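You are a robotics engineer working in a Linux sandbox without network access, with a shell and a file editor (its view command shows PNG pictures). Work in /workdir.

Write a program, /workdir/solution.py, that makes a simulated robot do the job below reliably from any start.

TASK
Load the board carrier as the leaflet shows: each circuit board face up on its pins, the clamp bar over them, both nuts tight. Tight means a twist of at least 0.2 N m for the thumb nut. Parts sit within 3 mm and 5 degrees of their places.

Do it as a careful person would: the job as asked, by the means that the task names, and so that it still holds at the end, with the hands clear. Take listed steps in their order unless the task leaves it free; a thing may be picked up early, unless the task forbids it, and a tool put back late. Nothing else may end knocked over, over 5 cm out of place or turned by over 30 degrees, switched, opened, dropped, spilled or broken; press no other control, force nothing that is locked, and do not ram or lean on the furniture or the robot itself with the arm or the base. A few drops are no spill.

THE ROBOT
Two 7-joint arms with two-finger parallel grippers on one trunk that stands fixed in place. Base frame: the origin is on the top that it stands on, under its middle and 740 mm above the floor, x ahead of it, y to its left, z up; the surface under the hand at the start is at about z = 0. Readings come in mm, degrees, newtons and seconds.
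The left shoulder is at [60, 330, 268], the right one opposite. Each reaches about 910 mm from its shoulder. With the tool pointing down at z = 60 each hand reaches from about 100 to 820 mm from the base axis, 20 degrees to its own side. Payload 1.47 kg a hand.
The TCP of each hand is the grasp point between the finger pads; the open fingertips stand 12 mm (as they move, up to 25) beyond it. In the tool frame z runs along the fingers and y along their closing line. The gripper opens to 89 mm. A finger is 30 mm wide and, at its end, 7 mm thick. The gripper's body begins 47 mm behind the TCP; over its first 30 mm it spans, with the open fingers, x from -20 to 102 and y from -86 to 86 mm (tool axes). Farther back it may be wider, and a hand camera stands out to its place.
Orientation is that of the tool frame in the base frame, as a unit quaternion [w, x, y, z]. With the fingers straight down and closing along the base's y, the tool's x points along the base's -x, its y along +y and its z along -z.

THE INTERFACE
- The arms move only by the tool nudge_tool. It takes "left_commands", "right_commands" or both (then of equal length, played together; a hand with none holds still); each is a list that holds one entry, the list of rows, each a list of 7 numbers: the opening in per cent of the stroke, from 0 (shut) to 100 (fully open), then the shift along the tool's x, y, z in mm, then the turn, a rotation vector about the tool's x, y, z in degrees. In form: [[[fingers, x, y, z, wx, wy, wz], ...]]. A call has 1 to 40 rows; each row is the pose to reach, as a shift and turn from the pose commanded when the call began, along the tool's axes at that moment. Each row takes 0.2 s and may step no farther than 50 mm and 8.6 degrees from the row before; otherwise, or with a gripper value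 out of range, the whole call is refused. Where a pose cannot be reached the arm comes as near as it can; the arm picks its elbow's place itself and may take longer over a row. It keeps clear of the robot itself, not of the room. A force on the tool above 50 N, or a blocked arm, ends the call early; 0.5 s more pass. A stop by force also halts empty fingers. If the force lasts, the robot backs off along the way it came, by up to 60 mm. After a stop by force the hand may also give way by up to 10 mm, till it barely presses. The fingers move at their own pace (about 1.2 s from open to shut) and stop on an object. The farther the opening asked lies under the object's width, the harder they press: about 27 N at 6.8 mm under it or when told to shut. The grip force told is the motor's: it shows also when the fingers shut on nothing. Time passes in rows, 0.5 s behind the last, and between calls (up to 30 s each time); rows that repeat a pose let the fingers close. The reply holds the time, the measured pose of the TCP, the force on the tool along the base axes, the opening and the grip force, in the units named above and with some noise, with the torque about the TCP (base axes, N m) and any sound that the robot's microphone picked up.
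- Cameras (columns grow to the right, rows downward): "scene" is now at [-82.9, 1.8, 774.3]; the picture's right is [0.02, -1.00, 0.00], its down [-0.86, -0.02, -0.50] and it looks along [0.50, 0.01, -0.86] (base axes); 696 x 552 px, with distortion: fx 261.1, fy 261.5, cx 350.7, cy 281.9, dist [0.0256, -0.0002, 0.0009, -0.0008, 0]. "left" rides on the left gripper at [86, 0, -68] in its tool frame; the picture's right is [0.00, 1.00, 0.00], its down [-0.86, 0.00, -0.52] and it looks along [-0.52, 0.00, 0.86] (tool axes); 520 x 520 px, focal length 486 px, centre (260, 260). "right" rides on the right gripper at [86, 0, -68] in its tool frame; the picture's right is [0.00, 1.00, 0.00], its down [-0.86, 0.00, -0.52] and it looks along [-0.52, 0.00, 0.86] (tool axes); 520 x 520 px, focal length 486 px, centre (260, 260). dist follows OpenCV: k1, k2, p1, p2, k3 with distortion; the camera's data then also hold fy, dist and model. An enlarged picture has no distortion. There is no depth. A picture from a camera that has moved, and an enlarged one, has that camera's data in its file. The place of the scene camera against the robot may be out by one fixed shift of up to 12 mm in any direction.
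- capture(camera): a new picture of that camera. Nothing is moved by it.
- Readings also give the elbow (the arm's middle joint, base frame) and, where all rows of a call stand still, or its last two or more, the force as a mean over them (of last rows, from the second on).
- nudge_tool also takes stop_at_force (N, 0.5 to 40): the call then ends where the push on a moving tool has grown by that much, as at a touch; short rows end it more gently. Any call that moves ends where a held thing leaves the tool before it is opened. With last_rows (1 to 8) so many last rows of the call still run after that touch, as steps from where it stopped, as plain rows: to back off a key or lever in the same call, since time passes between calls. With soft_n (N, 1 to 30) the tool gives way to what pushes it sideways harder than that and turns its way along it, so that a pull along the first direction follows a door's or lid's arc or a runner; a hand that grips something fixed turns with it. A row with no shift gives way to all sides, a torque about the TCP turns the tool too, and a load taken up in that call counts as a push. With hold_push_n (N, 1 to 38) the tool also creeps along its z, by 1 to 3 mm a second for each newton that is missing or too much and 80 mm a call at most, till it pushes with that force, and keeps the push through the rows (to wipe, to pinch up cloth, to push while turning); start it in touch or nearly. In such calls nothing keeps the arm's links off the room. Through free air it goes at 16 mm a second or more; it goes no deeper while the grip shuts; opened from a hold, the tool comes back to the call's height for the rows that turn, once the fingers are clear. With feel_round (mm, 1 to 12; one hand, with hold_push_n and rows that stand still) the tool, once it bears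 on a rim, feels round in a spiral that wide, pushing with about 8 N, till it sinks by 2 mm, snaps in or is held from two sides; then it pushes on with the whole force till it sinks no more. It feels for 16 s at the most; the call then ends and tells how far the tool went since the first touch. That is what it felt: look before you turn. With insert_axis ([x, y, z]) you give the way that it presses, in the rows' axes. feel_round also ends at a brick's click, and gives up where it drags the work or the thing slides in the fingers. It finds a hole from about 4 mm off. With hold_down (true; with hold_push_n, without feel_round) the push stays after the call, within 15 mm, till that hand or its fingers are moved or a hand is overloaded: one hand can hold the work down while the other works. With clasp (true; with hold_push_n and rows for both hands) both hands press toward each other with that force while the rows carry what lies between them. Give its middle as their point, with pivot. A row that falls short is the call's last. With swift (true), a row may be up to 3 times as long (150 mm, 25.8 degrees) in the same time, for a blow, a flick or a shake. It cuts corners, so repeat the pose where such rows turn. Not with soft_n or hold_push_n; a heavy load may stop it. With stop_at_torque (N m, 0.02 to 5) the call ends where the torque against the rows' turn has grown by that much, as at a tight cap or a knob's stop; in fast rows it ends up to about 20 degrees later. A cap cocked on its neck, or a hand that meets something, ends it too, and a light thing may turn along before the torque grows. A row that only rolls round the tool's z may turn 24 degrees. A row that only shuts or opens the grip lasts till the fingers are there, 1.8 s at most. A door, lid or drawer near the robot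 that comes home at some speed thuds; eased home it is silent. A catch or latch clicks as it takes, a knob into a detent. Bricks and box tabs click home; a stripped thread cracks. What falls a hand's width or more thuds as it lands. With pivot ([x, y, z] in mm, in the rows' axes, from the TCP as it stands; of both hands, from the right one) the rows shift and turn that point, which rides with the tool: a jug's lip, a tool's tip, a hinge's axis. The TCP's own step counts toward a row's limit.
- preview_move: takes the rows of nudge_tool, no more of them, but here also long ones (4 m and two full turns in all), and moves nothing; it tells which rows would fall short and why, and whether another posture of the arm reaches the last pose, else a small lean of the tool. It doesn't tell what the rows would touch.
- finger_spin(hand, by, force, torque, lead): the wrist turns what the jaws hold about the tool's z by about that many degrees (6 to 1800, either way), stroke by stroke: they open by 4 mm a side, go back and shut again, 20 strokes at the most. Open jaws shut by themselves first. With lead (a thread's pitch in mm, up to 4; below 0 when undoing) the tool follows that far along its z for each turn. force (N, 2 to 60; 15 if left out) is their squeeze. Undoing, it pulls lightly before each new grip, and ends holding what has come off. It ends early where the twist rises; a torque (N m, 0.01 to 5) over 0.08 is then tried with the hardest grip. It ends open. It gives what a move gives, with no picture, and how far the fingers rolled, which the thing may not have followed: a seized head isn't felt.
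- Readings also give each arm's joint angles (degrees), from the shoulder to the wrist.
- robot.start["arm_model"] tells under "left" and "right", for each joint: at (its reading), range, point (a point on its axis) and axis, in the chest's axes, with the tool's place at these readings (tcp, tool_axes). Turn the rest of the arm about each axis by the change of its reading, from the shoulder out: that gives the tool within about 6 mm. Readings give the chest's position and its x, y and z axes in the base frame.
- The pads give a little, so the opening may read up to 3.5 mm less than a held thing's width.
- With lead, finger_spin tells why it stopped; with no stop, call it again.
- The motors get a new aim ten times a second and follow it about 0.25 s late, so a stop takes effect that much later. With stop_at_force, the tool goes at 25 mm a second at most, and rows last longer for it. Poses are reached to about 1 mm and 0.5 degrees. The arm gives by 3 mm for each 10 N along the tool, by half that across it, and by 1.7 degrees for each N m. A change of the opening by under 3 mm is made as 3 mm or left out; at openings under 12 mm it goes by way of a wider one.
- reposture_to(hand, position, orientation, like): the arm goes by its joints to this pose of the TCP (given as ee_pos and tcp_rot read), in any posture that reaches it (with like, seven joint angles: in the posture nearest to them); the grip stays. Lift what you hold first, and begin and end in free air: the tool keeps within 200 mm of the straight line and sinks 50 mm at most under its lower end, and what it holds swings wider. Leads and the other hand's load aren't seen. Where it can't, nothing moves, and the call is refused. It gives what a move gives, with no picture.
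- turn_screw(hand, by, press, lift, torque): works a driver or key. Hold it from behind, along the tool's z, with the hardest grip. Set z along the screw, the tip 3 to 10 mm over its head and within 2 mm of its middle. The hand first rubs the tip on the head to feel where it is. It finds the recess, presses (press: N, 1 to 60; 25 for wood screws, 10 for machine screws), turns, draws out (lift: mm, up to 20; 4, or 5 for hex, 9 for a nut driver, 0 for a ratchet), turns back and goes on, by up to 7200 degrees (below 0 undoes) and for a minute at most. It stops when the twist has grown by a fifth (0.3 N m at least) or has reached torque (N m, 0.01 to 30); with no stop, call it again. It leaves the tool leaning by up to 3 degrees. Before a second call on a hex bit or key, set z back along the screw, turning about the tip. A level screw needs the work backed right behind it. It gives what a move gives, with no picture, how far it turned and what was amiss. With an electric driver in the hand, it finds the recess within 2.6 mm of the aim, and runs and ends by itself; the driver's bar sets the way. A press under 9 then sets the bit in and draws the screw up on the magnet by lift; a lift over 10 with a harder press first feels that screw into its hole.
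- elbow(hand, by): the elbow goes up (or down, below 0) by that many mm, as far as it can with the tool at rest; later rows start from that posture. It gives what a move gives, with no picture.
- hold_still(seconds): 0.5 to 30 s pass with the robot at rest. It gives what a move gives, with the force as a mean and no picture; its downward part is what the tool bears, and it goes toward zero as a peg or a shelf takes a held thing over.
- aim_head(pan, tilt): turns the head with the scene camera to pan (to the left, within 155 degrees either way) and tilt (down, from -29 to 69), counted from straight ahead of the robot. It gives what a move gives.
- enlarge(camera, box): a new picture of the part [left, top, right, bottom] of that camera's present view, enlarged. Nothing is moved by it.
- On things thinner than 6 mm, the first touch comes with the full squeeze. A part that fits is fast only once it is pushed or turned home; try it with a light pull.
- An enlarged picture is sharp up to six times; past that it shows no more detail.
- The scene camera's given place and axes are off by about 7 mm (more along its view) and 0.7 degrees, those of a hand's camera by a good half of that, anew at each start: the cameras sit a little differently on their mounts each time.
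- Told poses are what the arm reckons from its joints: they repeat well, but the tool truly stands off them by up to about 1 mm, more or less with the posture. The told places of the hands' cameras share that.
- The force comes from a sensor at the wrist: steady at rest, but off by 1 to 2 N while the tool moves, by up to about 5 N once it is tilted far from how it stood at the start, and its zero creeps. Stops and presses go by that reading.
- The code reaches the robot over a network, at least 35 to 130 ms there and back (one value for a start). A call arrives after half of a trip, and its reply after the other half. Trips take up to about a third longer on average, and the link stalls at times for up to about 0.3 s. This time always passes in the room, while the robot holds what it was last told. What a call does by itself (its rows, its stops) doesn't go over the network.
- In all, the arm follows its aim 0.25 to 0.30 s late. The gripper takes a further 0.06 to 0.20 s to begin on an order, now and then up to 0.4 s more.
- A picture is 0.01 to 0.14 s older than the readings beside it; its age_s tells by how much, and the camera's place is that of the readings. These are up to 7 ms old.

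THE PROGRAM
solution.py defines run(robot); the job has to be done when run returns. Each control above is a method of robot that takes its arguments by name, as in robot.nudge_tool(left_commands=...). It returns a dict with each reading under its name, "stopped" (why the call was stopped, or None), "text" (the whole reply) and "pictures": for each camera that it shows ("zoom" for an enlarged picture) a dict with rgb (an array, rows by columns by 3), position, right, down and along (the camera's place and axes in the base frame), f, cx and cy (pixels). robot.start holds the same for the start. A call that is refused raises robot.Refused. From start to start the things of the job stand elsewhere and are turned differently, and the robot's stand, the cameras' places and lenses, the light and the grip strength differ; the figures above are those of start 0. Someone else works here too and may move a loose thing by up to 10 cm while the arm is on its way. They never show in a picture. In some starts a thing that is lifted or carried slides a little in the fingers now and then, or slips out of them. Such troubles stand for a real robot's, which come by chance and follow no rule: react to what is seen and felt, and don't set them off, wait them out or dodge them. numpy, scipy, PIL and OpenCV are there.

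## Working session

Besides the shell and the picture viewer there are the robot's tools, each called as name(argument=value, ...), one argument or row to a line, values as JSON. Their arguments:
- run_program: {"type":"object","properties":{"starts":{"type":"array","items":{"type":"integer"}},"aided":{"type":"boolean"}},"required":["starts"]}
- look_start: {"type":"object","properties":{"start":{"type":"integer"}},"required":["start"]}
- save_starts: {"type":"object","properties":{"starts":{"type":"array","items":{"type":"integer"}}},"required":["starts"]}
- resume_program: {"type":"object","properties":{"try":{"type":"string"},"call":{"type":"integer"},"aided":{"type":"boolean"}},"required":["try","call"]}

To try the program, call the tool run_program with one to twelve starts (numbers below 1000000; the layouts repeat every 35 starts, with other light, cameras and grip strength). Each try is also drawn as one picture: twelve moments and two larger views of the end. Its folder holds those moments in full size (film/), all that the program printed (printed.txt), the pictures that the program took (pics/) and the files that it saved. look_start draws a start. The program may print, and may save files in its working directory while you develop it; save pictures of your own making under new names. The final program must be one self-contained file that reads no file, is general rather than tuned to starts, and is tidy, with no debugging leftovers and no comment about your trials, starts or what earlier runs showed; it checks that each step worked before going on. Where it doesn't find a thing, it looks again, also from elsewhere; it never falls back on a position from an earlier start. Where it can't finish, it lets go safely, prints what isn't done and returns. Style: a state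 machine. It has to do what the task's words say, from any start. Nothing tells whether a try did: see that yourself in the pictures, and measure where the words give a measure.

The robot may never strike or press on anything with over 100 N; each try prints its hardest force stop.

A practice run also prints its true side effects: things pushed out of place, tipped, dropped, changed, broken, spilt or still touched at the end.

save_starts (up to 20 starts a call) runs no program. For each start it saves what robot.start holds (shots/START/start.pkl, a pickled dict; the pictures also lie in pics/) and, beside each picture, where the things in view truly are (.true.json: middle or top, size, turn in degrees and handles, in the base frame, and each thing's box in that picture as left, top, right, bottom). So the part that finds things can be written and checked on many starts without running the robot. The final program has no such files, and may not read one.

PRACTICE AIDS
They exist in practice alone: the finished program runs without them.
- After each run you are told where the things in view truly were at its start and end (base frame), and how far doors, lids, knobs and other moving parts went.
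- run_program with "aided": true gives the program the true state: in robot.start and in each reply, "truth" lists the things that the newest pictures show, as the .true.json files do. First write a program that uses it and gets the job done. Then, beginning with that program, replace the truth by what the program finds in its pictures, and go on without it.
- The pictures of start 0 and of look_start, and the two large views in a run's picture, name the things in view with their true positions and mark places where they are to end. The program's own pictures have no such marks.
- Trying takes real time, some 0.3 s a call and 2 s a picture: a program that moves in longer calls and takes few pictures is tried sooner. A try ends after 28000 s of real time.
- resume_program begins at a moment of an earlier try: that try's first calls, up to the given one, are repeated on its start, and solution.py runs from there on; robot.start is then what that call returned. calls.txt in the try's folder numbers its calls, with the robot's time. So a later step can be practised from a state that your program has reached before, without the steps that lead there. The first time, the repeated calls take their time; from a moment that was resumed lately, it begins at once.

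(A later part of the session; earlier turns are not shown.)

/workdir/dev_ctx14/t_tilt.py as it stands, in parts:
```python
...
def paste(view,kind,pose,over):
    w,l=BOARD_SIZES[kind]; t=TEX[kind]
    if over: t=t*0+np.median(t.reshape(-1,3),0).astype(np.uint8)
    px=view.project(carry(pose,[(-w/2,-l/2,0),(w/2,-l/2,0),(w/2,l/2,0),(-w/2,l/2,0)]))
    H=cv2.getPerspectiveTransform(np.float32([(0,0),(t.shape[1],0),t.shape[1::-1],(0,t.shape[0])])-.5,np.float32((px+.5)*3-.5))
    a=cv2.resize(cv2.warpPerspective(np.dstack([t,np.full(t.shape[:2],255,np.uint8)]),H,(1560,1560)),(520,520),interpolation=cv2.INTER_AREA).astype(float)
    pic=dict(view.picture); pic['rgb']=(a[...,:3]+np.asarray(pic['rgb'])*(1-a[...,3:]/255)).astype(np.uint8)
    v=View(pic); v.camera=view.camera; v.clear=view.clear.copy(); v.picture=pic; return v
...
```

run_program(
  starts=[459,476,480,486,489,462,467,468,469,472,474,478],
)

```text
start 459: the program ran to its end; ended at 664 s after 398 calls; force stops 0; side effects: none; picture: runs/061_start459/film.png
truly, at the start (base frame, mm): board carrier middle [291.0, 187.0, 20.0], turned -87.0 degrees; narrow circuit board middle [433.0, 544.0, 16.0], turned -91.0 degrees; large circuit board middle [203.0, -67.0, 16.0], turned -124.0 degrees; small circuit board middle [337.0, 546.0, 16.0], turned -91.0 degrees; square circuit board middle [431.0, 460.0, 16.0], turned -91.0 degrees; square circuit board middle [282.0, -122.0, 16.0], turned 56.0 degrees; narrow circuit board middle [155.0, -137.0, 16.0], turned 56.0 degrees; large circuit board middle [335.0, 462.0, 16.0], turned 89.0 degrees; small circuit board middle [234.0, -191.0, 16.0], turned 56.0 degrees; clamp bar middle [463.0, 208.0, 6.0], turned -90.0 degrees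; thumb nut middle [619.0, 403.0, 9.0], turned 15.0 degrees; thumb nut middle [504.0, -28.0, 9.0], turned 18.0 degrees; leaflet middle [662.0, 52.0, 133.0], turned -89.0 degrees; board rest middle [384.0, 503.0, 8.0], turned -91.0 degrees; board rest middle [219.0, -129.0, 8.0], turned -124.0 degrees
truly, at the end (base frame, mm): board carrier middle [291.0, 187.0, 20.0], turned -87.0 degrees; narrow circuit board middle [330.0, 298.0, 22.0], turned -87.0 degrees; large circuit board middle [333.0, 229.0, 22.0], turned -87.0 degrees; small circuit board middle [326.0, 158.0, 22.0], turned -87.0 degrees; square circuit board middle [330.0, 88.0, 22.0], turned -87.0 degrees; square circuit board middle [253.0, 287.0, 22.0], turned 93.0 degrees; narrow circuit board middle [246.0, 216.0, 22.0], turned 93.0 degrees; large circuit board middle [249.0, 146.0, 22.0], turned 93.0 degrees; small circuit board middle [264.0, 77.0, 22.0], turned 93.0 degrees; clamp bar middle [292.0, 188.0, 29.0], turned -87.0 degrees; thumb nut middle [284.0, 333.0, 44.0], turned 149.0 degrees; thumb nut middle [299.0, 42.0, 43.0], turned 89.0 degrees
carry: the left arm was stopped: stopped (left hand): the held thing left the tool; the commanded pose is now the measured one
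The carrier is loaded; the nuts took 0.36 and 0.33 N m.

start 476: the program ran to its end; ended at 759 s after 458 calls; force stops 0; side effects: none; picture: runs/061_start476/film.png
truly, at the start (base frame, mm): board carrier middle [257.0, -68.0, 20.0], turned 76.0 degrees; narrow circuit board middle [332.0, 268.0, 16.0], turned -100.0 degrees; large circuit board middle [236.0, -340.0, 16.0], turned -78.0 degrees; small circuit board middle [237.0, 285.0, 16.0], turned -100.0 degrees; square circuit board middle [317.0, 186.0, 16.0], turned -100.0 degrees; square circuit board middle [330.0, -320.0, 16.0], turned 102.0 degrees; narrow circuit board middle [254.0, -422.0, 16.0], turned 102.0 degrees; large circuit board middle [223.0, 202.0, 16.0], turned 80.0 degrees; small circuit board middle [348.0, -402.0, 16.0], turned 102.0 degrees; clamp bar middle [430.0, -8.0, 6.0], turned -86.0 degrees; thumb nut middle [550.0, 205.0, 9.0], turned -59.0 degrees; thumb nut middle [451.0, -359.0, 9.0], turned -148.0 degrees; leaflet middle [605.0, -75.0, 133.0], turned -90.0 degrees; board rest middle [292.0, -371.0, 8.0], turned -78.0 degrees; board rest middle [277.0, 235.0, 8.0], turned -100.0 degrees
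truly, at the end (base frame, mm): board carrier middle [257.0, -68.0, 20.0], turned 76.0 degrees; narrow circuit board middle [187.0, -163.0, 22.0], turned 76.0 degrees; large circuit board middle [205.0, -95.0, 22.0], turned 76.0 degrees; small circuit board middle [232.0, -30.0, 22.0], turned 76.0 degrees; square circuit board middle [250.0, 38.0, 22.0], turned 76.0 degrees; square circuit board middle [264.0, -174.0, 22.0], turned -104.0 degrees; narrow circuit board middle [292.0, -109.0, 22.0], turned -105.0 degrees; large circuit board middle [309.0, -41.0, 22.0], turned -104.0 degrees; small circuit board middle [316.0, 29.0, 22.0], turned -104.0 degrees; clamp bar middle [256.0, -68.0, 29.0], turned -104.0 degrees; thumb nut middle [293.0, 73.0, 43.0], turned -93.0 degrees; thumb nut middle [221.0, -210.0, 44.0], turned 24.0 degrees; leaflet middle [605.0, -75.0, 133.0], turned -90.0 degrees
grasp: the first nut has been moved
The carrier is loaded; the nuts took 0.29 and 0.27 N m.

start 480: the program ran to its end; ended at 639 s after 384 calls; force stops 0; side effects: none; picture: runs/061_start480/film.png
truly, at the start (base frame, mm): board carrier middle [307.0, -76.0, 20.0], turned -76.0 degrees; narrow circuit board middle [374.0, 259.0, 16.0], turned -94.0 degrees; large circuit board middle [205.0, -352.0, 16.0], turned -75.0 degrees; small circuit board middle [278.0, 265.0, 16.0], turned -94.0 degrees; square circuit board middle [369.0, 175.0, 16.0], turned -94.0 degrees; square circuit board middle [297.0, -326.0, 16.0], turned 105.0 degrees; large circuit board middle [273.0, 181.0, 16.0], turned 86.0 degrees; small circuit board middle [320.0, -407.0, 16.0], turned 105.0 degrees; clamp bar middle [501.0, -82.0, 6.0], turned -94.0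 degrees; thumb nut middle [553.0, 276.0, 9.0], turned 141.0 degrees; thumb nut middle [500.0, -394.0, 9.0], turned 113.0 degrees; board rest middle [324.0, 220.0, 8.0], turned -94.0 degrees; leaflet middle [656.0, -175.0, 133.0], turned -88.0 degrees; board rest middle [262.0, -380.0, 8.0], turned -75.0 degrees
truly, at the end (base frame, mm): board carrier middle [307.0, -76.0, 20.0], turned -76.0 degrees; narrow circuit board middle [324.0, 40.0, 22.0], turned -76.0 degrees; large circuit board middle [341.0, -28.0, 22.0], turned -76.0 degrees; small circuit board middle [347.0, -98.0, 22.0], turned -76.0 degrees; square circuit board middle [364.0, -166.0, 22.0], turned -76.0 degrees; square circuit board middle [251.0, 14.0, 22.0], turned 104.0 degrees; narrow circuit board middle [257.0, -56.0, 22.0], turned 104.0 degrees; large circuit board middle [274.0, -124.0, 22.0], turned 104.0 degrees; small circuit board middle [301.0, -189.0, 22.0], turned 104.0 degrees; clamp bar middle [308.0, -76.0, 29.0], turned -76.0 degrees; thumb nut middle [272.0, 66.0, 44.0], turned -145.0 degrees; thumb nut middle [342.0, -218.0, 43.0], turned 177.0 degrees; leaflet middle [656.0, -175.0, 133.0], turned -88.0 degrees
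The carrier is loaded; the nuts took 0.25 and 0.34 N m.

start 486: the program ran to its end; ended at 660 s after 415 calls; force stops 0; side effects: none; picture: runs/061_start486/film.png
truly, at the start (base frame, mm): board carrier middle [217.0, 63.0, 20.0], turned -89.0 degrees; narrow circuit board middle [345.0, 392.0, 16.0], turned -126.0 degrees; large circuit board middle [247.0, -188.0, 16.0], turned -105.0 degrees; square circuit board middle [296.0, 324.0, 16.0], turned -126.0 degrees; square circuit board middle [339.0, -212.0, 16.0], turned 75.0 degrees; narrow circuit board middle [225.0, -269.0, 16.0], turned 75.0 degrees; large circuit board middle [218.0, 380.0, 16.0], turned 54.0 degrees; small circuit board middle [318.0, -293.0, 16.0], turned 75.0 degrees; clamp bar middle [426.0, 75.0, 6.0], turned -90.0 degrees; thumb nut middle [365.0, 228.0, 9.0], turned 101.0 degrees; thumb nut middle [440.0, -201.0, 9.0], turned -126.0 degrees; leaflet middle [580.0, 90.0, 133.0], turned -97.0 degrees; board rest middle [282.0, 386.0, 8.0], turned -126.0 degrees
truly, at the end (base frame, mm): board carrier middle [217.0, 63.0, 20.0], turned -89.0 degrees; narrow circuit board middle [259.0, 173.0, 22.0], turned -89.0 degrees; large circuit board middle [260.0, 103.0, 22.0], turned -89.0 degrees; small circuit board middle [251.0, 33.0, 22.0], turned -89.0 degrees; square circuit board middle [253.0, -37.0, 22.0], turned -89.0 degrees; square circuit board middle [182.0, 163.0, 22.0], turned 91.0 degrees; narrow circuit board middle [173.0, 93.0, 22.0], turned 91.0 degrees; large circuit board middle [174.0, 23.0, 22.0], turned 91.0 degrees; small circuit board middle [187.0, -46.0, 22.0], turned 92.0 degrees; clamp bar middle [218.0, 63.0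, 29.0], turned -89.0 degrees; thumb nut middle [214.0, 209.0, 44.0], turned -117.0 degrees; thumb nut middle [221.0, -83.0, 43.0], turned -33.0 degrees; leaflet middle [580.0, 90.0, 133.0], turned -97.0 degrees
The carrier is loaded; the nuts took 0.35 and 0.33 N m.

start 489: the program ran to its end; ended at 638 s after 381 calls; force stops 0; side effects: none; picture: runs/061_start489/film.png
truly, at the start (base frame, mm): board carrier middle [258.0, 120.0, 20.0], turned -100.0 degrees; narrow circuit board middle [335.0, 489.0, 16.0], turned -74.0 degrees; large circuit board middle [236.0, -118.0, 16.0], turned -90.0 degrees; square circuit board middle [358.0, 409.0, 16.0], turned -74.0 degrees; square circuit board middle [332.0, -118.0, 16.0], turned 90.0 degrees; narrow circuit board middle [236.0, -202.0, 16.0], turned 90.0 degrees; large circuit board middle [266.0, 382.0, 16.0], turned 106.0 degrees; small circuit board middle [332.0, -202.0, 16.0], turned 90.0 degrees; clamp bar middle [418.0, 66.0, 6.0], turned -90.0 degrees; thumb nut middle [484.0, 355.0, 9.0], turned 46.0 degrees; thumb nut middle [417.0, -273.0, 9.0], turned -75.0 degrees; leaflet middle [577.0, 3.0, 133.0], turned -95.0 degrees; board rest middle [300.0, 436.0, 8.0], turned -74.0 degrees; board rest middle [284.0, -160.0, 8.0], turned -90.0 degrees
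truly, at the end (base frame, mm): board carrier middle [258.0, 120.0, 20.0], turned -100.0 degrees; narrow circuit board middle [321.0, 220.0, 22.0], turned -100.0 degrees; large circuit board middle [308.0, 151.0, 22.0], turned -100.0 degrees; small circuit board middle [285.0, 84.0, 22.0], turned -100.0 degrees; square circuit board middle [273.0, 15.0, 22.0], turned -100.0 degrees; square circuit board middle [243.0, 225.0, 22.0], turned 80.0 degrees; narrow circuit board middle [220.0, 159.0, 22.0], turned 80.0 degrees; large circuit board middle [208.0, 89.0, 22.0], turned 80.0 degrees; small circuit board middle [207.0, 19.0, 22.0], turned 80.0 degrees; clamp bar middle [258.0, 120.0, 28.0], turned -100.0 degrees; thumb nut middle [283.0, 264.0, 43.0], turned 112.0 degrees; thumb nut middle [233.0, -24.0, 43.0], turned 14.0 degrees
grasp: the first nut has been moved
approach: the first nut isn't where it was
The carrier is loaded; the nuts took 0.46 and 0.48 N m.

start 462: the program ran to its end; ended at 723 s after 430 calls; force stops 0; side effects: none; picture: runs/061_start462/film.png
truly, at the start (base frame, mm): board carrier middle [257.0, 96.0, 20.0], turned 153.0 degrees; narrow circuit board middle [382.0, 402.0, 16.0], turned -90.0 degrees; large circuit board middle [259.0, -200.0, 16.0], turned -70.0 degrees; small circuit board middle [286.0, 402.0, 16.0], turned -90.0 degrees; square circuit board middle [382.0, 318.0, 16.0], turned -90.0 degrees; square circuit board middle [349.0, -167.0, 16.0], turned 110.0 degrees; narrow circuit board middle [287.0, -279.0, 16.0], turned 110.0 degrees; large circuit board middle [286.0, 318.0, 16.0], turned 90.0 degrees; small circuit board middle [377.0, -246.0, 16.0], turned 110.0 degrees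; clamp bar middle [490.0, 94.0, 6.0], turned -86.0 degrees; thumb nut middle [538.0, 372.0, 9.0], turned 33.0 degrees; thumb nut middle [533.0, -221.0, 9.0], turned -178.0 degrees; board rest middle [334.0, 360.0, 8.0], turned -90.0 degrees; leaflet middle [650.0, 76.0, 133.0], turned -84.0 degrees; board rest middle [318.0, -223.0, 8.0], turned -70.0 degrees
truly, at the end (base frame, mm): board carrier middle [257.0, 96.0, 20.0], turned 153.0 degrees; narrow circuit board middle [334.0, 7.0, 22.0], turned 153.0 degrees; large circuit board middle [272.0, 39.0, 22.0], turned 153.0 degrees; small circuit board middle [214.0, 81.0, 22.0], turned 153.0 degrees; square circuit board middle [152.0, 113.0, 22.0], turned 153.0 degrees; square circuit board middle [362.0, 79.0, 22.0], turned -27.0 degrees; narrow circuit board middle [305.0, 121.0, 22.0], turned -27.0 degrees; large circuit board middle [243.0, 153.0, 22.0], turned -27.0 degrees; small circuit board middle [175.0, 175.0, 22.0], turned -27.0 degrees; clamp bar middle [258.0, 96.0, 29.0], turned -27.0 degrees; thumb nut middle [127.0, 163.0, 43.0], turned 34.0 degrees; thumb nut middle [387.0, 29.0, 44.0], turned -37.0 degrees
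The carrier is loaded; the nuts took 0.42 and 0.45 N m.

start 467: the program ran to its end; ended at 719 s after 445 calls; force stops 0; side effects: none; picture: runs/061_start467/film.png
truly, at the start (base frame, mm): board carrier middle [349.0, 30.0, 20.0], turned -91.0 degrees; narrow circuit board middle [416.0, 370.0, 16.0], turned -104.0 degrees; large circuit board middle [344.0, -227.0, 16.0], turned -122.0 degrees; small circuit board middle [323.0, 393.0, 16.0], turned -104.0 degrees; square circuit board middle [396.0, 288.0, 16.0], turned -104.0 degrees; square circuit board middle [426.0, -277.0, 16.0], turned 58.0 degrees; narrow circuit board middle [300.0, -298.0, 16.0], turned 58.0 degrees; large circuit board middle [303.0, 311.0, 16.0], turned 76.0 degrees; small circuit board middle [382.0, -348.0, 16.0], turned 58.0 degrees; clamp bar middle [476.0, 25.0, 6.0], turned -90.0 degrees; thumb nut middle [515.0, 269.0, 9.0], turned 112.0 degrees; thumb nut middle [524.0, -54.0, 9.0], turned -39.0 degrees; board rest middle [359.0, 341.0, 8.0], turned -104.0 degrees; board rest middle [363.0, -288.0, 8.0], turned -122.0 degrees; leaflet middle [655.0, 25.0, 133.0], turned -90.0 degrees
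truly, at the end (base frame, mm): board carrier middle [349.0, 30.0, 20.0], turned -91.0 degrees; narrow circuit board middle [395.0, 138.0, 22.0], turned -91.0 degrees; large circuit board middle [394.0, 68.0, 22.0], turned -91.0 degrees; small circuit board middle [382.0, -1.0, 22.0], turned -90.0 degrees; square circuit board middle [381.0, -71.0, 22.0], turned -91.0 degrees; square circuit board middle [318.0, 132.0, 22.0], turned 89.0 degrees; narrow circuit board middle [306.0, 62.0, 22.0], turned 89.0 degrees; large circuit board middle [305.0, -8.0, 22.0], turned 89.0 degrees; small circuit board middle [315.0, -78.0, 22.0], turned 89.0 degrees; clamp bar middle [350.0, 30.0, 29.0], turned -91.0 degrees; thumb nut middle [352.0, 176.0, 44.0], turned -153.0 degrees; thumb nut middle [347.0, -116.0, 43.0], turned -39.0 degrees
grasp: the left hand fell short: stopped in row 5 (left hand): the held thing left the tool; the commanded pose is now the measured one
The carrier is loaded; the nuts took 0.45 and 0.45 N m.

start 468: the program ran to its end; ended at 623 s after 364 calls; force stops 0; side effects: none; picture: runs/061_start468/film.png
truly, at the start (base frame, mm): board carrier middle [326.0, 88.0, 20.0], turned -89.0 degrees; narrow circuit board middle [441.0, 450.0, 16.0], turned -67.0 degrees; large circuit board middle [389.0, -144.0, 16.0], turned -91.0 degrees; small circuit board middle [353.0, 412.0, 16.0], turned -67.0 degrees; square circuit board middle [474.0, 373.0, 16.0], turned -67.0 degrees; square circuit board middle [485.0, -146.0, 16.0], turned 89.0 degrees; narrow circuit board middle [388.0, -228.0, 16.0], turned 89.0 degrees; large circuit board middle [386.0, 335.0, 16.0], turned 113.0 degrees; small circuit board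 middle [484.0, -230.0, 16.0], turned 89.0 degrees; clamp bar middle [458.0, 80.0, 6.0], turned -90.0 degrees; thumb nut middle [253.0, 336.0, 9.0], turned -66.0 degrees; thumb nut middle [520.0, -14.0, 9.0], turned 179.0 degrees; board rest middle [413.0, 393.0, 8.0], turned -67.0 degrees; board rest middle [437.0, -187.0, 8.0], turned -91.0 degrees; leaflet middle [659.0, 118.0, 133.0], turned -90.0 degrees
truly, at the end (base frame, mm): board carrier middle [326.0, 88.0, 20.0], turned -89.0 degrees; narrow circuit board middle [369.0, 197.0, 22.0], turned -89.0 degrees; large circuit board middle [370.0, 128.0, 22.0], turned -89.0 degrees; small circuit board middle [360.0, 57.0, 22.0], turned -89.0 degrees; square circuit board middle [361.0, -13.0, 22.0], turned -89.0 degrees; square circuit board middle [292.0, 189.0, 22.0], turned 91.0 degrees; narrow circuit board middle [282.0, 119.0, 22.0], turned 91.0 degrees; large circuit board middle [283.0, 48.0, 22.0], turned 91.0 degrees; small circuit board middle [295.0, -21.0, 22.0], turned 91.0 degrees; clamp bar middle [326.0, 88.0, 28.0], turned -89.0 degrees; thumb nut middle [324.0, 234.0, 43.0], turned 57.0 degrees; thumb nut middle [328.0, -58.0, 43.0], turned -132.0 degrees; leaflet middle [659.0, 118.0, 133.0], turned -90.0 degrees
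The carrier is loaded; the nuts took 0.43 and 0.38 N m.

start 469: the program ran to its end; ended at 627 s after 387 calls; force stops 0; side effects: none; picture: runs/061_start469/film.png
truly, at the start (base frame, mm): board carrier middle [326.0, 58.0, 20.0], turned -90.0 degrees; narrow circuit board middle [358.0, 370.0, 16.0], turned -95.0 degrees; large circuit board middle [210.0, -228.0, 16.0], turned -68.0 degrees; small circuit board middle [263.0, 379.0, 16.0], turned -95.0 degrees; square circuit board middle [350.0, 286.0, 16.0], turned -95.0 degrees; square circuit board middle [299.0, -192.0, 16.0], turned 112.0 degrees; narrow circuit board middle [241.0, -306.0, 16.0], turned 112.0 degrees; large circuit board middle [255.0, 295.0, 16.0], turned 85.0 degrees; small circuit board middle [331.0, -270.0, 16.0], turned 112.0 degrees; clamp bar middle [462.0, 56.0, 6.0], turned 95.0 degrees; thumb nut middle [512.0, 383.0, 9.0], turned 39.0 degrees; thumb nut middle [554.0, -186.0, 9.0], turned -46.0 degrees; board rest middle [307.0, 333.0, 8.0], turned -95.0 degrees; leaflet middle [611.0, 79.0, 133.0], turned -90.0 degrees; board rest middle [270.0, -249.0, 8.0], turned -68.0 degrees
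truly, at the end (base frame, mm): board carrier middle [325.0, 58.0, 20.0], turned -89.0 degrees; narrow circuit board middle [368.0, 167.0, 22.0], turned -89.0 degrees; large circuit board middle [368.0, 98.0, 22.0], turned -89.0 degrees; small circuit board middle [358.0, 27.0, 22.0], turned -89.0 degrees; square circuit board middle [359.0, -43.0, 22.0], turned -89.0 degrees; square circuit board middle [291.0, 159.0, 22.0], turned 91.0 degrees; narrow circuit board middle [281.0, 89.0, 22.0], turned 90.0 degrees; large circuit board middle [281.0, 19.0, 22.0], turned 91.0 degrees; small circuit board middle [293.0, -51.0, 22.0], turned 90.0 degrees; clamp bar middle [325.0, 58.0, 29.0], turned 90.0 degrees; thumb nut middle [323.0, 204.0, 43.0], turned 99.0 degrees; thumb nut middle [326.0, -88.0, 43.0], turned 167.0 degrees; leaflet middle [611.0, 79.0, 133.0], turned -90.0 degrees
The carrier is loaded; the nuts took 0.48 and 0.50 N m.

start 472: the program ran to its end; ended at 660 s after 404 calls; force stops 0; side effects: none; picture: runs/061_start472/film.png
truly, at the start (base frame, mm): board carrier middle [282.0, -28.0, 20.0], turned -97.0 degrees; narrow circuit board middle [289.0, 338.0, 16.0], turned -85.0 degrees; large circuit board middle [308.0, -276.0, 16.0], turned -115.0 degrees; small circuit board middle [193.0, 329.0, 16.0], turned -85.0 degrees; square circuit board middle [296.0, 254.0, 16.0], turned -85.0 degrees; square circuit board middle [396.0, -317.0, 16.0], turned 65.0 degrees; narrow circuit board middle [273.0, -352.0, 16.0], turned 65.0 degrees; large circuit board middle [201.0, 246.0, 16.0], turned 95.0 degrees; small circuit board middle [360.0, -393.0, 16.0], turned 65.0 degrees; clamp bar middle [500.0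, -122.0, 6.0], turned 94.0 degrees; thumb nut middle [419.0, 298.0, 9.0], turned 15.0 degrees; thumb nut middle [573.0, -327.0, 9.0], turned 153.0 degrees; board rest middle [334.0, -334.0, 8.0], turned -115.0 degrees; leaflet middle [641.0, -52.0, 133.0], turned -91.0 degrees; board rest middle [245.0, 292.0, 8.0], turned -85.0 degrees
truly, at the end (base frame, mm): board carrier middle [282.0, -28.0, 20.0], turned -97.0 degrees; narrow circuit board middle [340.0, 75.0, 22.0], turned -97.0 degrees; large circuit board middle [331.0, 5.0, 22.0], turned -97.0 degrees; small circuit board middle [311.0, -62.0, 22.0], turned -97.0 degrees; square circuit board middle [303.0, -132.0, 22.0], turned -97.0 degrees; square circuit board middle [262.0, 76.0, 22.0], turned 83.0 degrees; narrow circuit board middle [243.0, 8.0, 22.0], turned 83.0 degrees; large circuit board middle [234.0, -61.0, 22.0], turned 83.0 degrees; small circuit board middle [236.0, -132.0, 22.0], turned 83.0 degrees; clamp bar middle [283.0, -27.0, 29.0], turned 83.0 degrees; thumb nut middle [300.0, 117.0, 44.0], turned 72.0 degrees; thumb nut middle [264.0, -173.0, 43.0], turned 61.0 degrees
carry: the right arm was stopped: stopped (right hand): the held thing left the tool; the commanded pose is now the measured one
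The carrier is loaded; the nuts took 0.42 and 0.41 N m.

start 474: the program ran to its end; ended at 681 s after 415 calls; force stops 0; side effects: none; picture: runs/061_start474/film.png
truly, at the start (base frame, mm): board carrier middle [285.0, 17.0, 20.0], turned -83.0 degrees; narrow circuit board middle [321.0, 339.0, 16.0], turned -87.0 degrees; large circuit board middle [275.0, -217.0, 16.0], turned -88.0 degrees; small circuit board middle [225.0, 333.0, 16.0], turned -87.0 degrees; square circuit board middle [326.0, 255.0, 16.0], turned -87.0 degrees; square circuit board middle [371.0, -213.0, 16.0], turned 92.0 degrees; narrow circuit board middle [278.0, -301.0, 16.0], turned 92.0 degrees; large circuit board middle [230.0, 249.0, 16.0], turned 93.0 degrees; small circuit board middle [374.0, -297.0, 16.0], turned 92.0 degrees; clamp bar middle [444.0, 47.0, 6.0], turned -89.0 degrees; thumb nut middle [468.0, 365.0, 9.0], turned 3.0 degrees; thumb nut middle [277.0, -390.0, 9.0], turned 22.0 degrees; leaflet middle [607.0, -11.0, 133.0], turned -94.0 degrees; board rest middle [325.0, -257.0, 8.0], turned -88.0 degrees; board rest middle [275.0, 294.0, 8.0], turned -87.0 degrees
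truly, at the end (base frame, mm): board carrier middle [284.0, 17.0, 20.0], turned -83.0 degrees; narrow circuit board middle [315.0, 131.0, 22.0], turned -83.0 degrees; large circuit board middle [323.0, 62.0, 22.0], turned -83.0 degrees; small circuit board middle [321.0, -9.0, 22.0], turned -83.0 degrees; square circuit board middle [330.0, -79.0, 22.0], turned -82.0 degrees; square circuit board middle [239.0, 114.0, 22.0], turned 97.0 degrees; narrow circuit board middle [237.0, 43.0, 22.0], turned 97.0 degrees; large circuit board middle [246.0, -27.0, 22.0], turned 97.0 degrees; small circuit board middle [266.0, -95.0, 22.0], turned 97.0 degrees; clamp bar middle [285.0, 17.0, 29.0], turned -83.0 degrees; thumb nut middle [266.0, 162.0, 44.0], turned 64.0 degrees; thumb nut middle [303.0, -127.0, 43.0], turned 85.0 degrees
The carrier is loaded; the nuts took 0.33 and 0.34 N m.

start 478: the program ran to its end; ended at 636 s after 383 calls; force stops 0; side effects: none; picture: runs/061_start478/film.png
truly, at the start (base frame, mm): board carrier middle [302.0, 113.0, 20.0], turned -95.0 degrees; narrow circuit board middle [326.0, 456.0, 16.0], turned -77.0 degrees; large circuit board middle [214.0, -137.0, 16.0], turned -108.0 degrees; square circuit board middle [345.0, 374.0, 16.0], turned -77.0 degrees; square circuit board middle [305.0, -166.0, 16.0], turned 72.0 degrees; narrow circuit board middle [188.0, -217.0, 16.0], turned 72.0 degrees; large circuit board middle [252.0, 352.0, 16.0], turned 103.0 degrees; small circuit board middle [279.0, -246.0, 16.0], turned 72.0 degrees; clamp bar middle [462.0, 274.0, 6.0], turned -86.0 degrees; thumb nut middle [519.0, 325.0, 9.0], turned -102.0 degrees; thumb nut middle [448.0, 45.0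, 9.0], turned -175.0 degrees; leaflet middle [621.0, 72.0, 133.0], turned -87.0 degrees; board rest middle [289.0, 404.0, 8.0], turned -77.0 degrees; board rest middle [247.0, -192.0, 8.0], turned -108.0 degrees
truly, at the end (base frame, mm): board carrier middle [302.0, 113.0, 20.0], turned -95.0 degrees; narrow circuit board middle [355.0, 217.0, 22.0], turned -95.0 degrees; large circuit board middle [349.0, 148.0, 22.0], turned -95.0 degrees; small circuit board middle [332.0, 79.0, 22.0], turned -95.0 degrees; square circuit board middle [327.0, 9.0, 22.0], turned -95.0 degrees; square circuit board middle [278.0, 216.0, 22.0], turned 85.0 degrees; narrow circuit board middle [261.0, 147.0, 22.0], turned 85.0 degrees; large circuit board middle [255.0, 78.0, 22.0], turned 85.0 degrees; small circuit board middle [260.0, 7.0, 22.0], turned 85.0 degrees; clamp bar middle [303.0, 113.0, 29.0], turned -95.0 degrees; thumb nut middle [315.0, 258.0, 44.0], turned 0.0 degrees; thumb nut middle [289.0, -33.0, 43.0], turned -178.0 degrees
The carrier is loaded; the nuts took 0.41 and 0.37 N m.
```

```bash
cd /workdir; python - <<'E'
import re
src=open('dev/m060.py').read()
new='''D={459:[(291,187,-87),(330,298,-87),(333,229,-87),(326,158,-87),(330,88,-87),(253,287,93),(246,216,93),(249,146,93),(264,77,93),(292,188,0),(284,333,0),(299,42,0)],
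476:[(257,-68,76),(187,-163,76),(205,-95,76),(232,-30,76),(250,38,76),(264,-174,-104),(292,-109,-105),(309,-41,-104),(316,29,-104),(256,-68,0),(293,73,0),(221,-210,0)],
480:[(307,-76,-76),(324,40,-76),(341,-28,-76),(347,-98,-76),(364,-166,-76),(251,14,104),(257,-56,104),(274,-124,104),(301,-189,104),(308,-76,0),(272,66,0),(342,-218,0)],
486:[(217,63,-89),(259,173,-89),(260,103,-89),(251,33,-89),(253,-37,-89),(182,163,91),(173,93,91),(174,23,91),(187,-46,92),(218,63,0),(214,209,0),(221,-83,0)],
489:[(258,120,-100),(321,220,-100),(308,151,-100),(285,84,-100),(273,15,-100),(243,225,80),(220,159,80),(208,89,80),(207,19,80),(258,120,0),(283,264,0),(233,-24,0)],
462:[(257,96,153),(334,7,153),(272,39,153),(214,81,153),(152,113,153),(362,79,-27),(305,121,-27),(243,153,-27),(175,175,-27),(258,96,0),(127,163,0),(387,29,0)],
467:[(349,30,-91),(395,138,-91),(394,68,-91),(382,-1,-90),(381,-71,-91),(318,132,89),(306,62,89),(305,-8,89),(315,-78,89),(350,30,0),(352,176,0),(347,-116,0)],
468:[(326,88,-89),(369,197,-89),(370,128,-89),(360,57,-89),(361,-13,-89),(292,189,91),(282,119,91),(283,48,91),(295,-21,91),(326,88,0),(324,234,0),(328,-58,0)],
469:[(325,58,-89),(368,167,-89),(368,98,-89),(358,27,-89),(359,-43,-89),(291,159,91),(281,89,90),(281,19,91),(293,-51,90),(325,58,0),(323,204,0),(326,-88,0)],
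472:[(282,-28,-97),(340,75,-97),(331,5,-97),(311,-62,-97),(303,-132,-97),(262,76,83),(243,8,83),(234,-61,83),(236,-132,83),(283,-27,0),(300,117,0),(264,-173,0)],
474:[(284,17,-83),(315,131,-83),(323,62,-83),(321,-9,-83),(330,-79,-82),(239,114,97),(237,43,97),(246,-27,97),(266,-95,97),(285,17,0),(266,162,0),(303,-127,0)],
478:[(302,113,-95),(355,217,-95),(349,148,-95),(332,79,-95),(327,9,-95),(278,216,85),(261,147,85),(255,78,85),(260,7,85),(303,113,0),(315,258,0),(289,-33,0)]}
'''
exec(src[:src.index('D={')]+new+src[src.index('for n,v'):])
E
cmp solution.py final_candidate3.py && cmp solution.py runs/061_start478/solution.py && echo same; grep -l "left the tool" runs/06[01]_*/printed.txt; cat runs/06[01]_*/printed.txt | grep -c "left the tool"; grep -l "moved\|where it was" runs/06[01]_*/printed.txt
python - <<'E'
from PIL import Image
import glob
fs=sorted(glob.glob('/workdir/runs/061_*/film.png'))
M=Image.new('RGB',(4*420,3*330))
for i,f in enumerate(fs):
    im=Image.open(f).crop((68,600,572,1000)).resize((420,330)); M.paste(im,((i%4)*420,(i//4)*330))
M.save('/workdir/m061.png')
E
```

```text
459 boards max 0.9 mm 0 deg; bar 1.4; nuts 0.7 0.9
476 boards max 1.0 mm 1 deg; bar 1.0; nuts 0.9 0.8
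480 boards max 0.9 mm 0 deg; bar 1.0; nuts 0.5 0.5
486 boards max 1.3 mm 1 deg; bar 1.0; nuts 0.5 1.5
489 boards max 0.8 mm 0 deg; bar 0.0; nuts 0.4 0.4
462 boards max 0.8 mm 0 deg; bar 1.0; nuts 0.7 0.7
467 boards max 1.0 mm 1 deg; bar 1.0; nuts 0.5 0.5
468 boards max 1.2 mm 0 deg; bar 0.0; nuts 0.5 0.5
469 boards max 1.2 mm 1 deg; bar 0.0; nuts 0.5 1.5
472 boards max 1.1 mm 0 deg; bar 1.4; nuts 0.2 0.2
474 boards max 1.5 mm 1 deg; bar 1.0; nuts 0.2 1.5
478 boards max 1.1 mm 0 deg; bar 1.0; nuts 0.5 0.6
same
runs/060_start463/printed.txt
runs/061_start459/printed.txt
runs/061_start467/printed.txt
runs/061_start472/printed.txt
6
runs/060_start461/printed.txt
runs/060_start466/printed.txt
runs/060_start482/printed.txt
runs/061_start476/printed.txt
runs/061_start489/printed.txt
```

View /workdir/runs/061_start472/film.png

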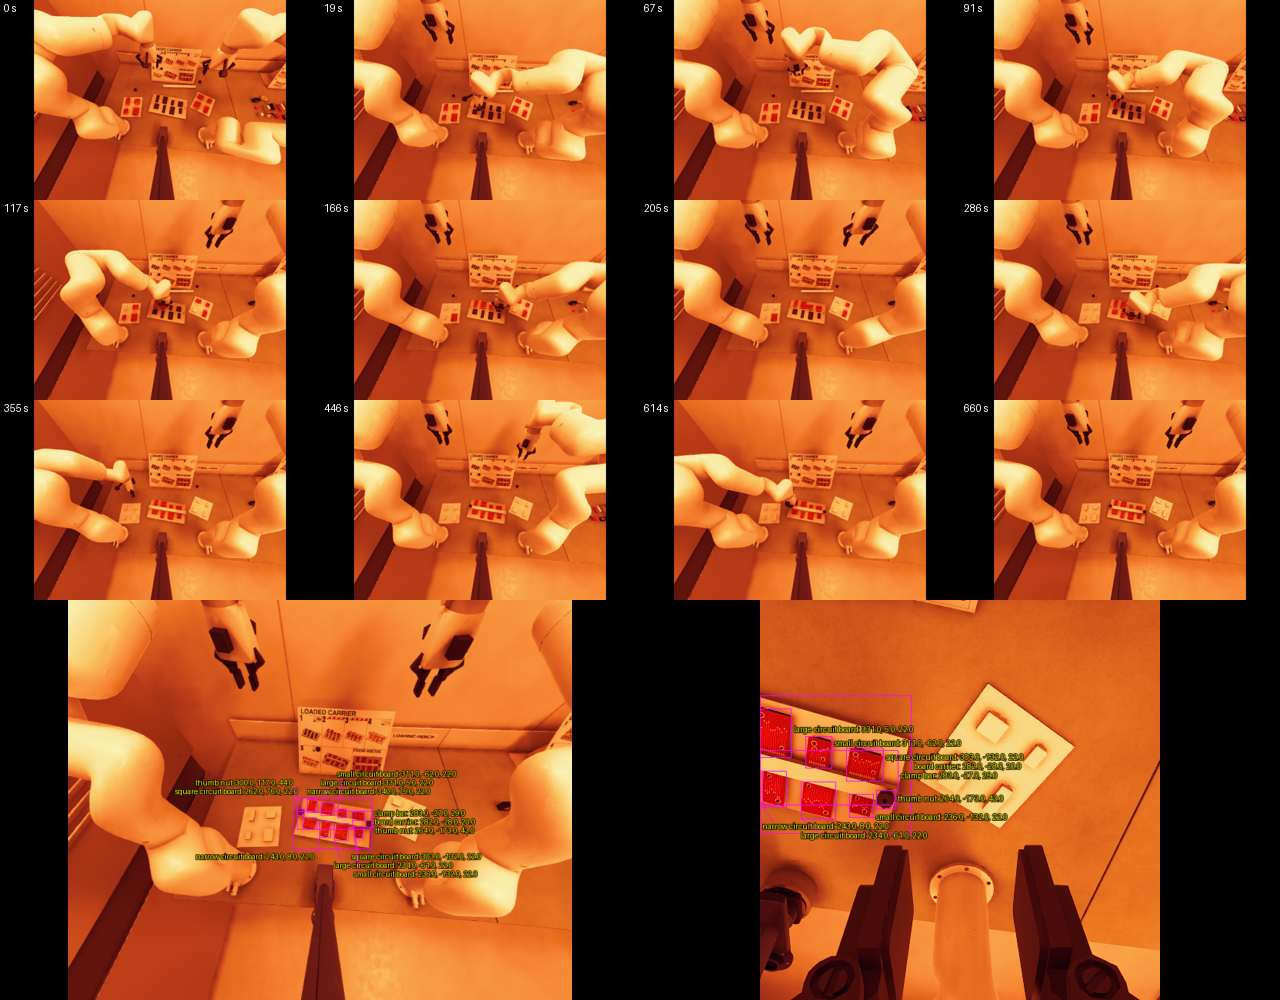

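View /workdir/m061.png

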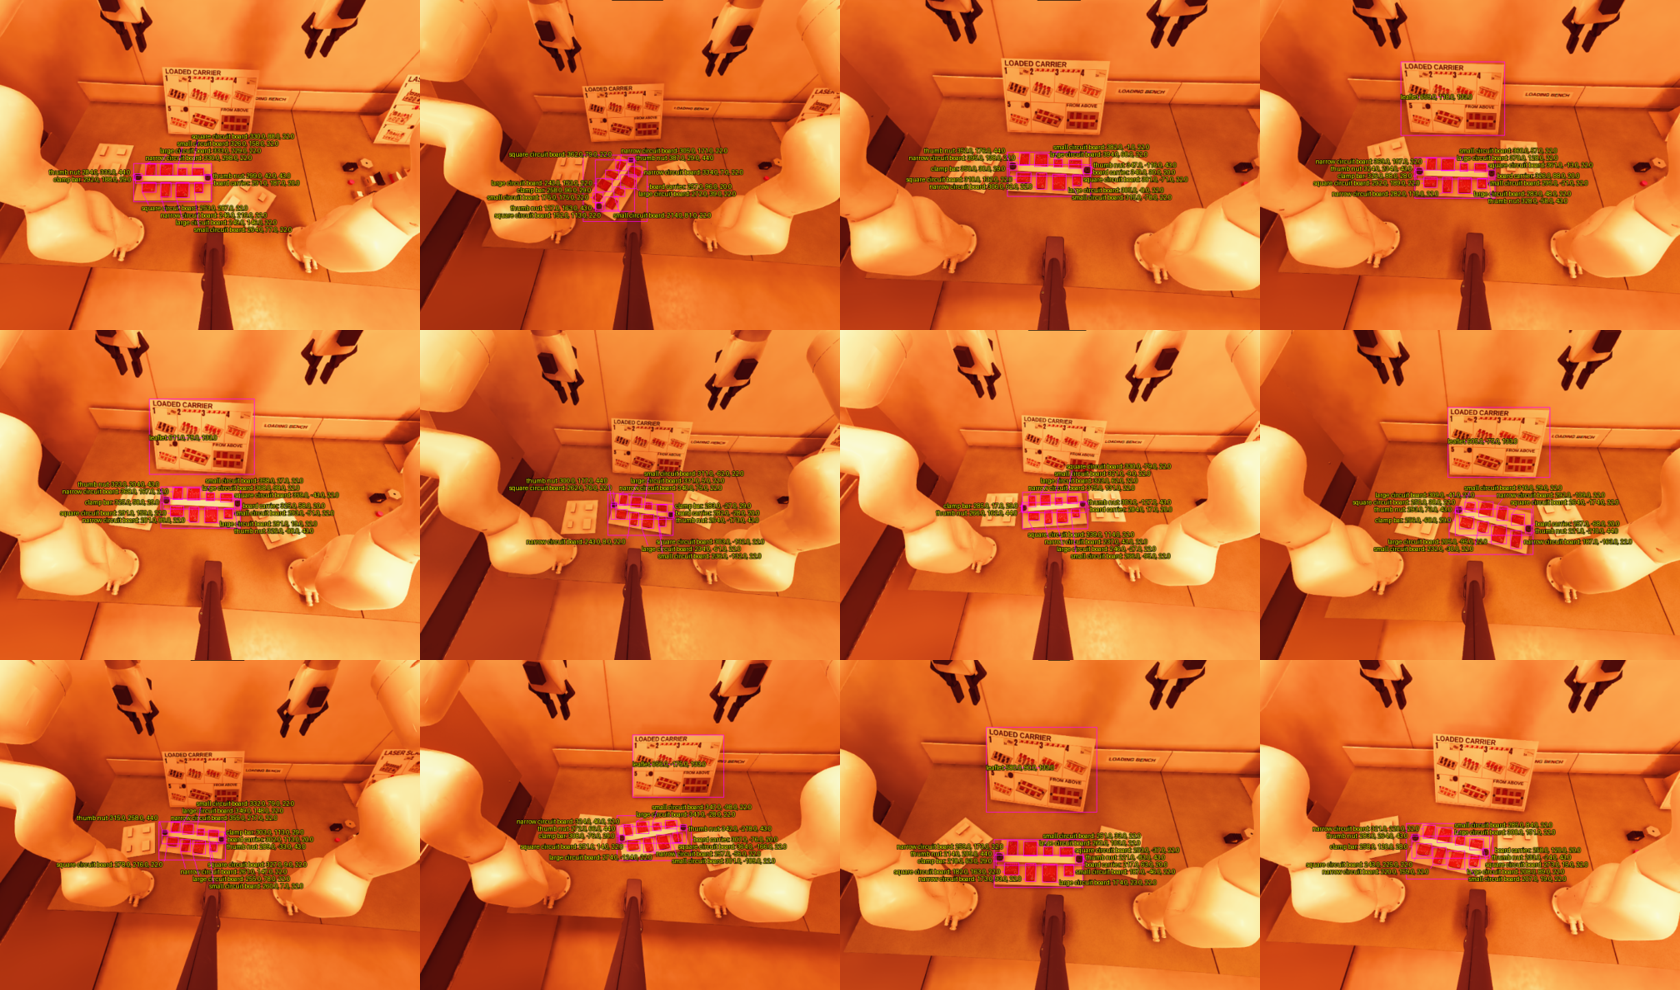

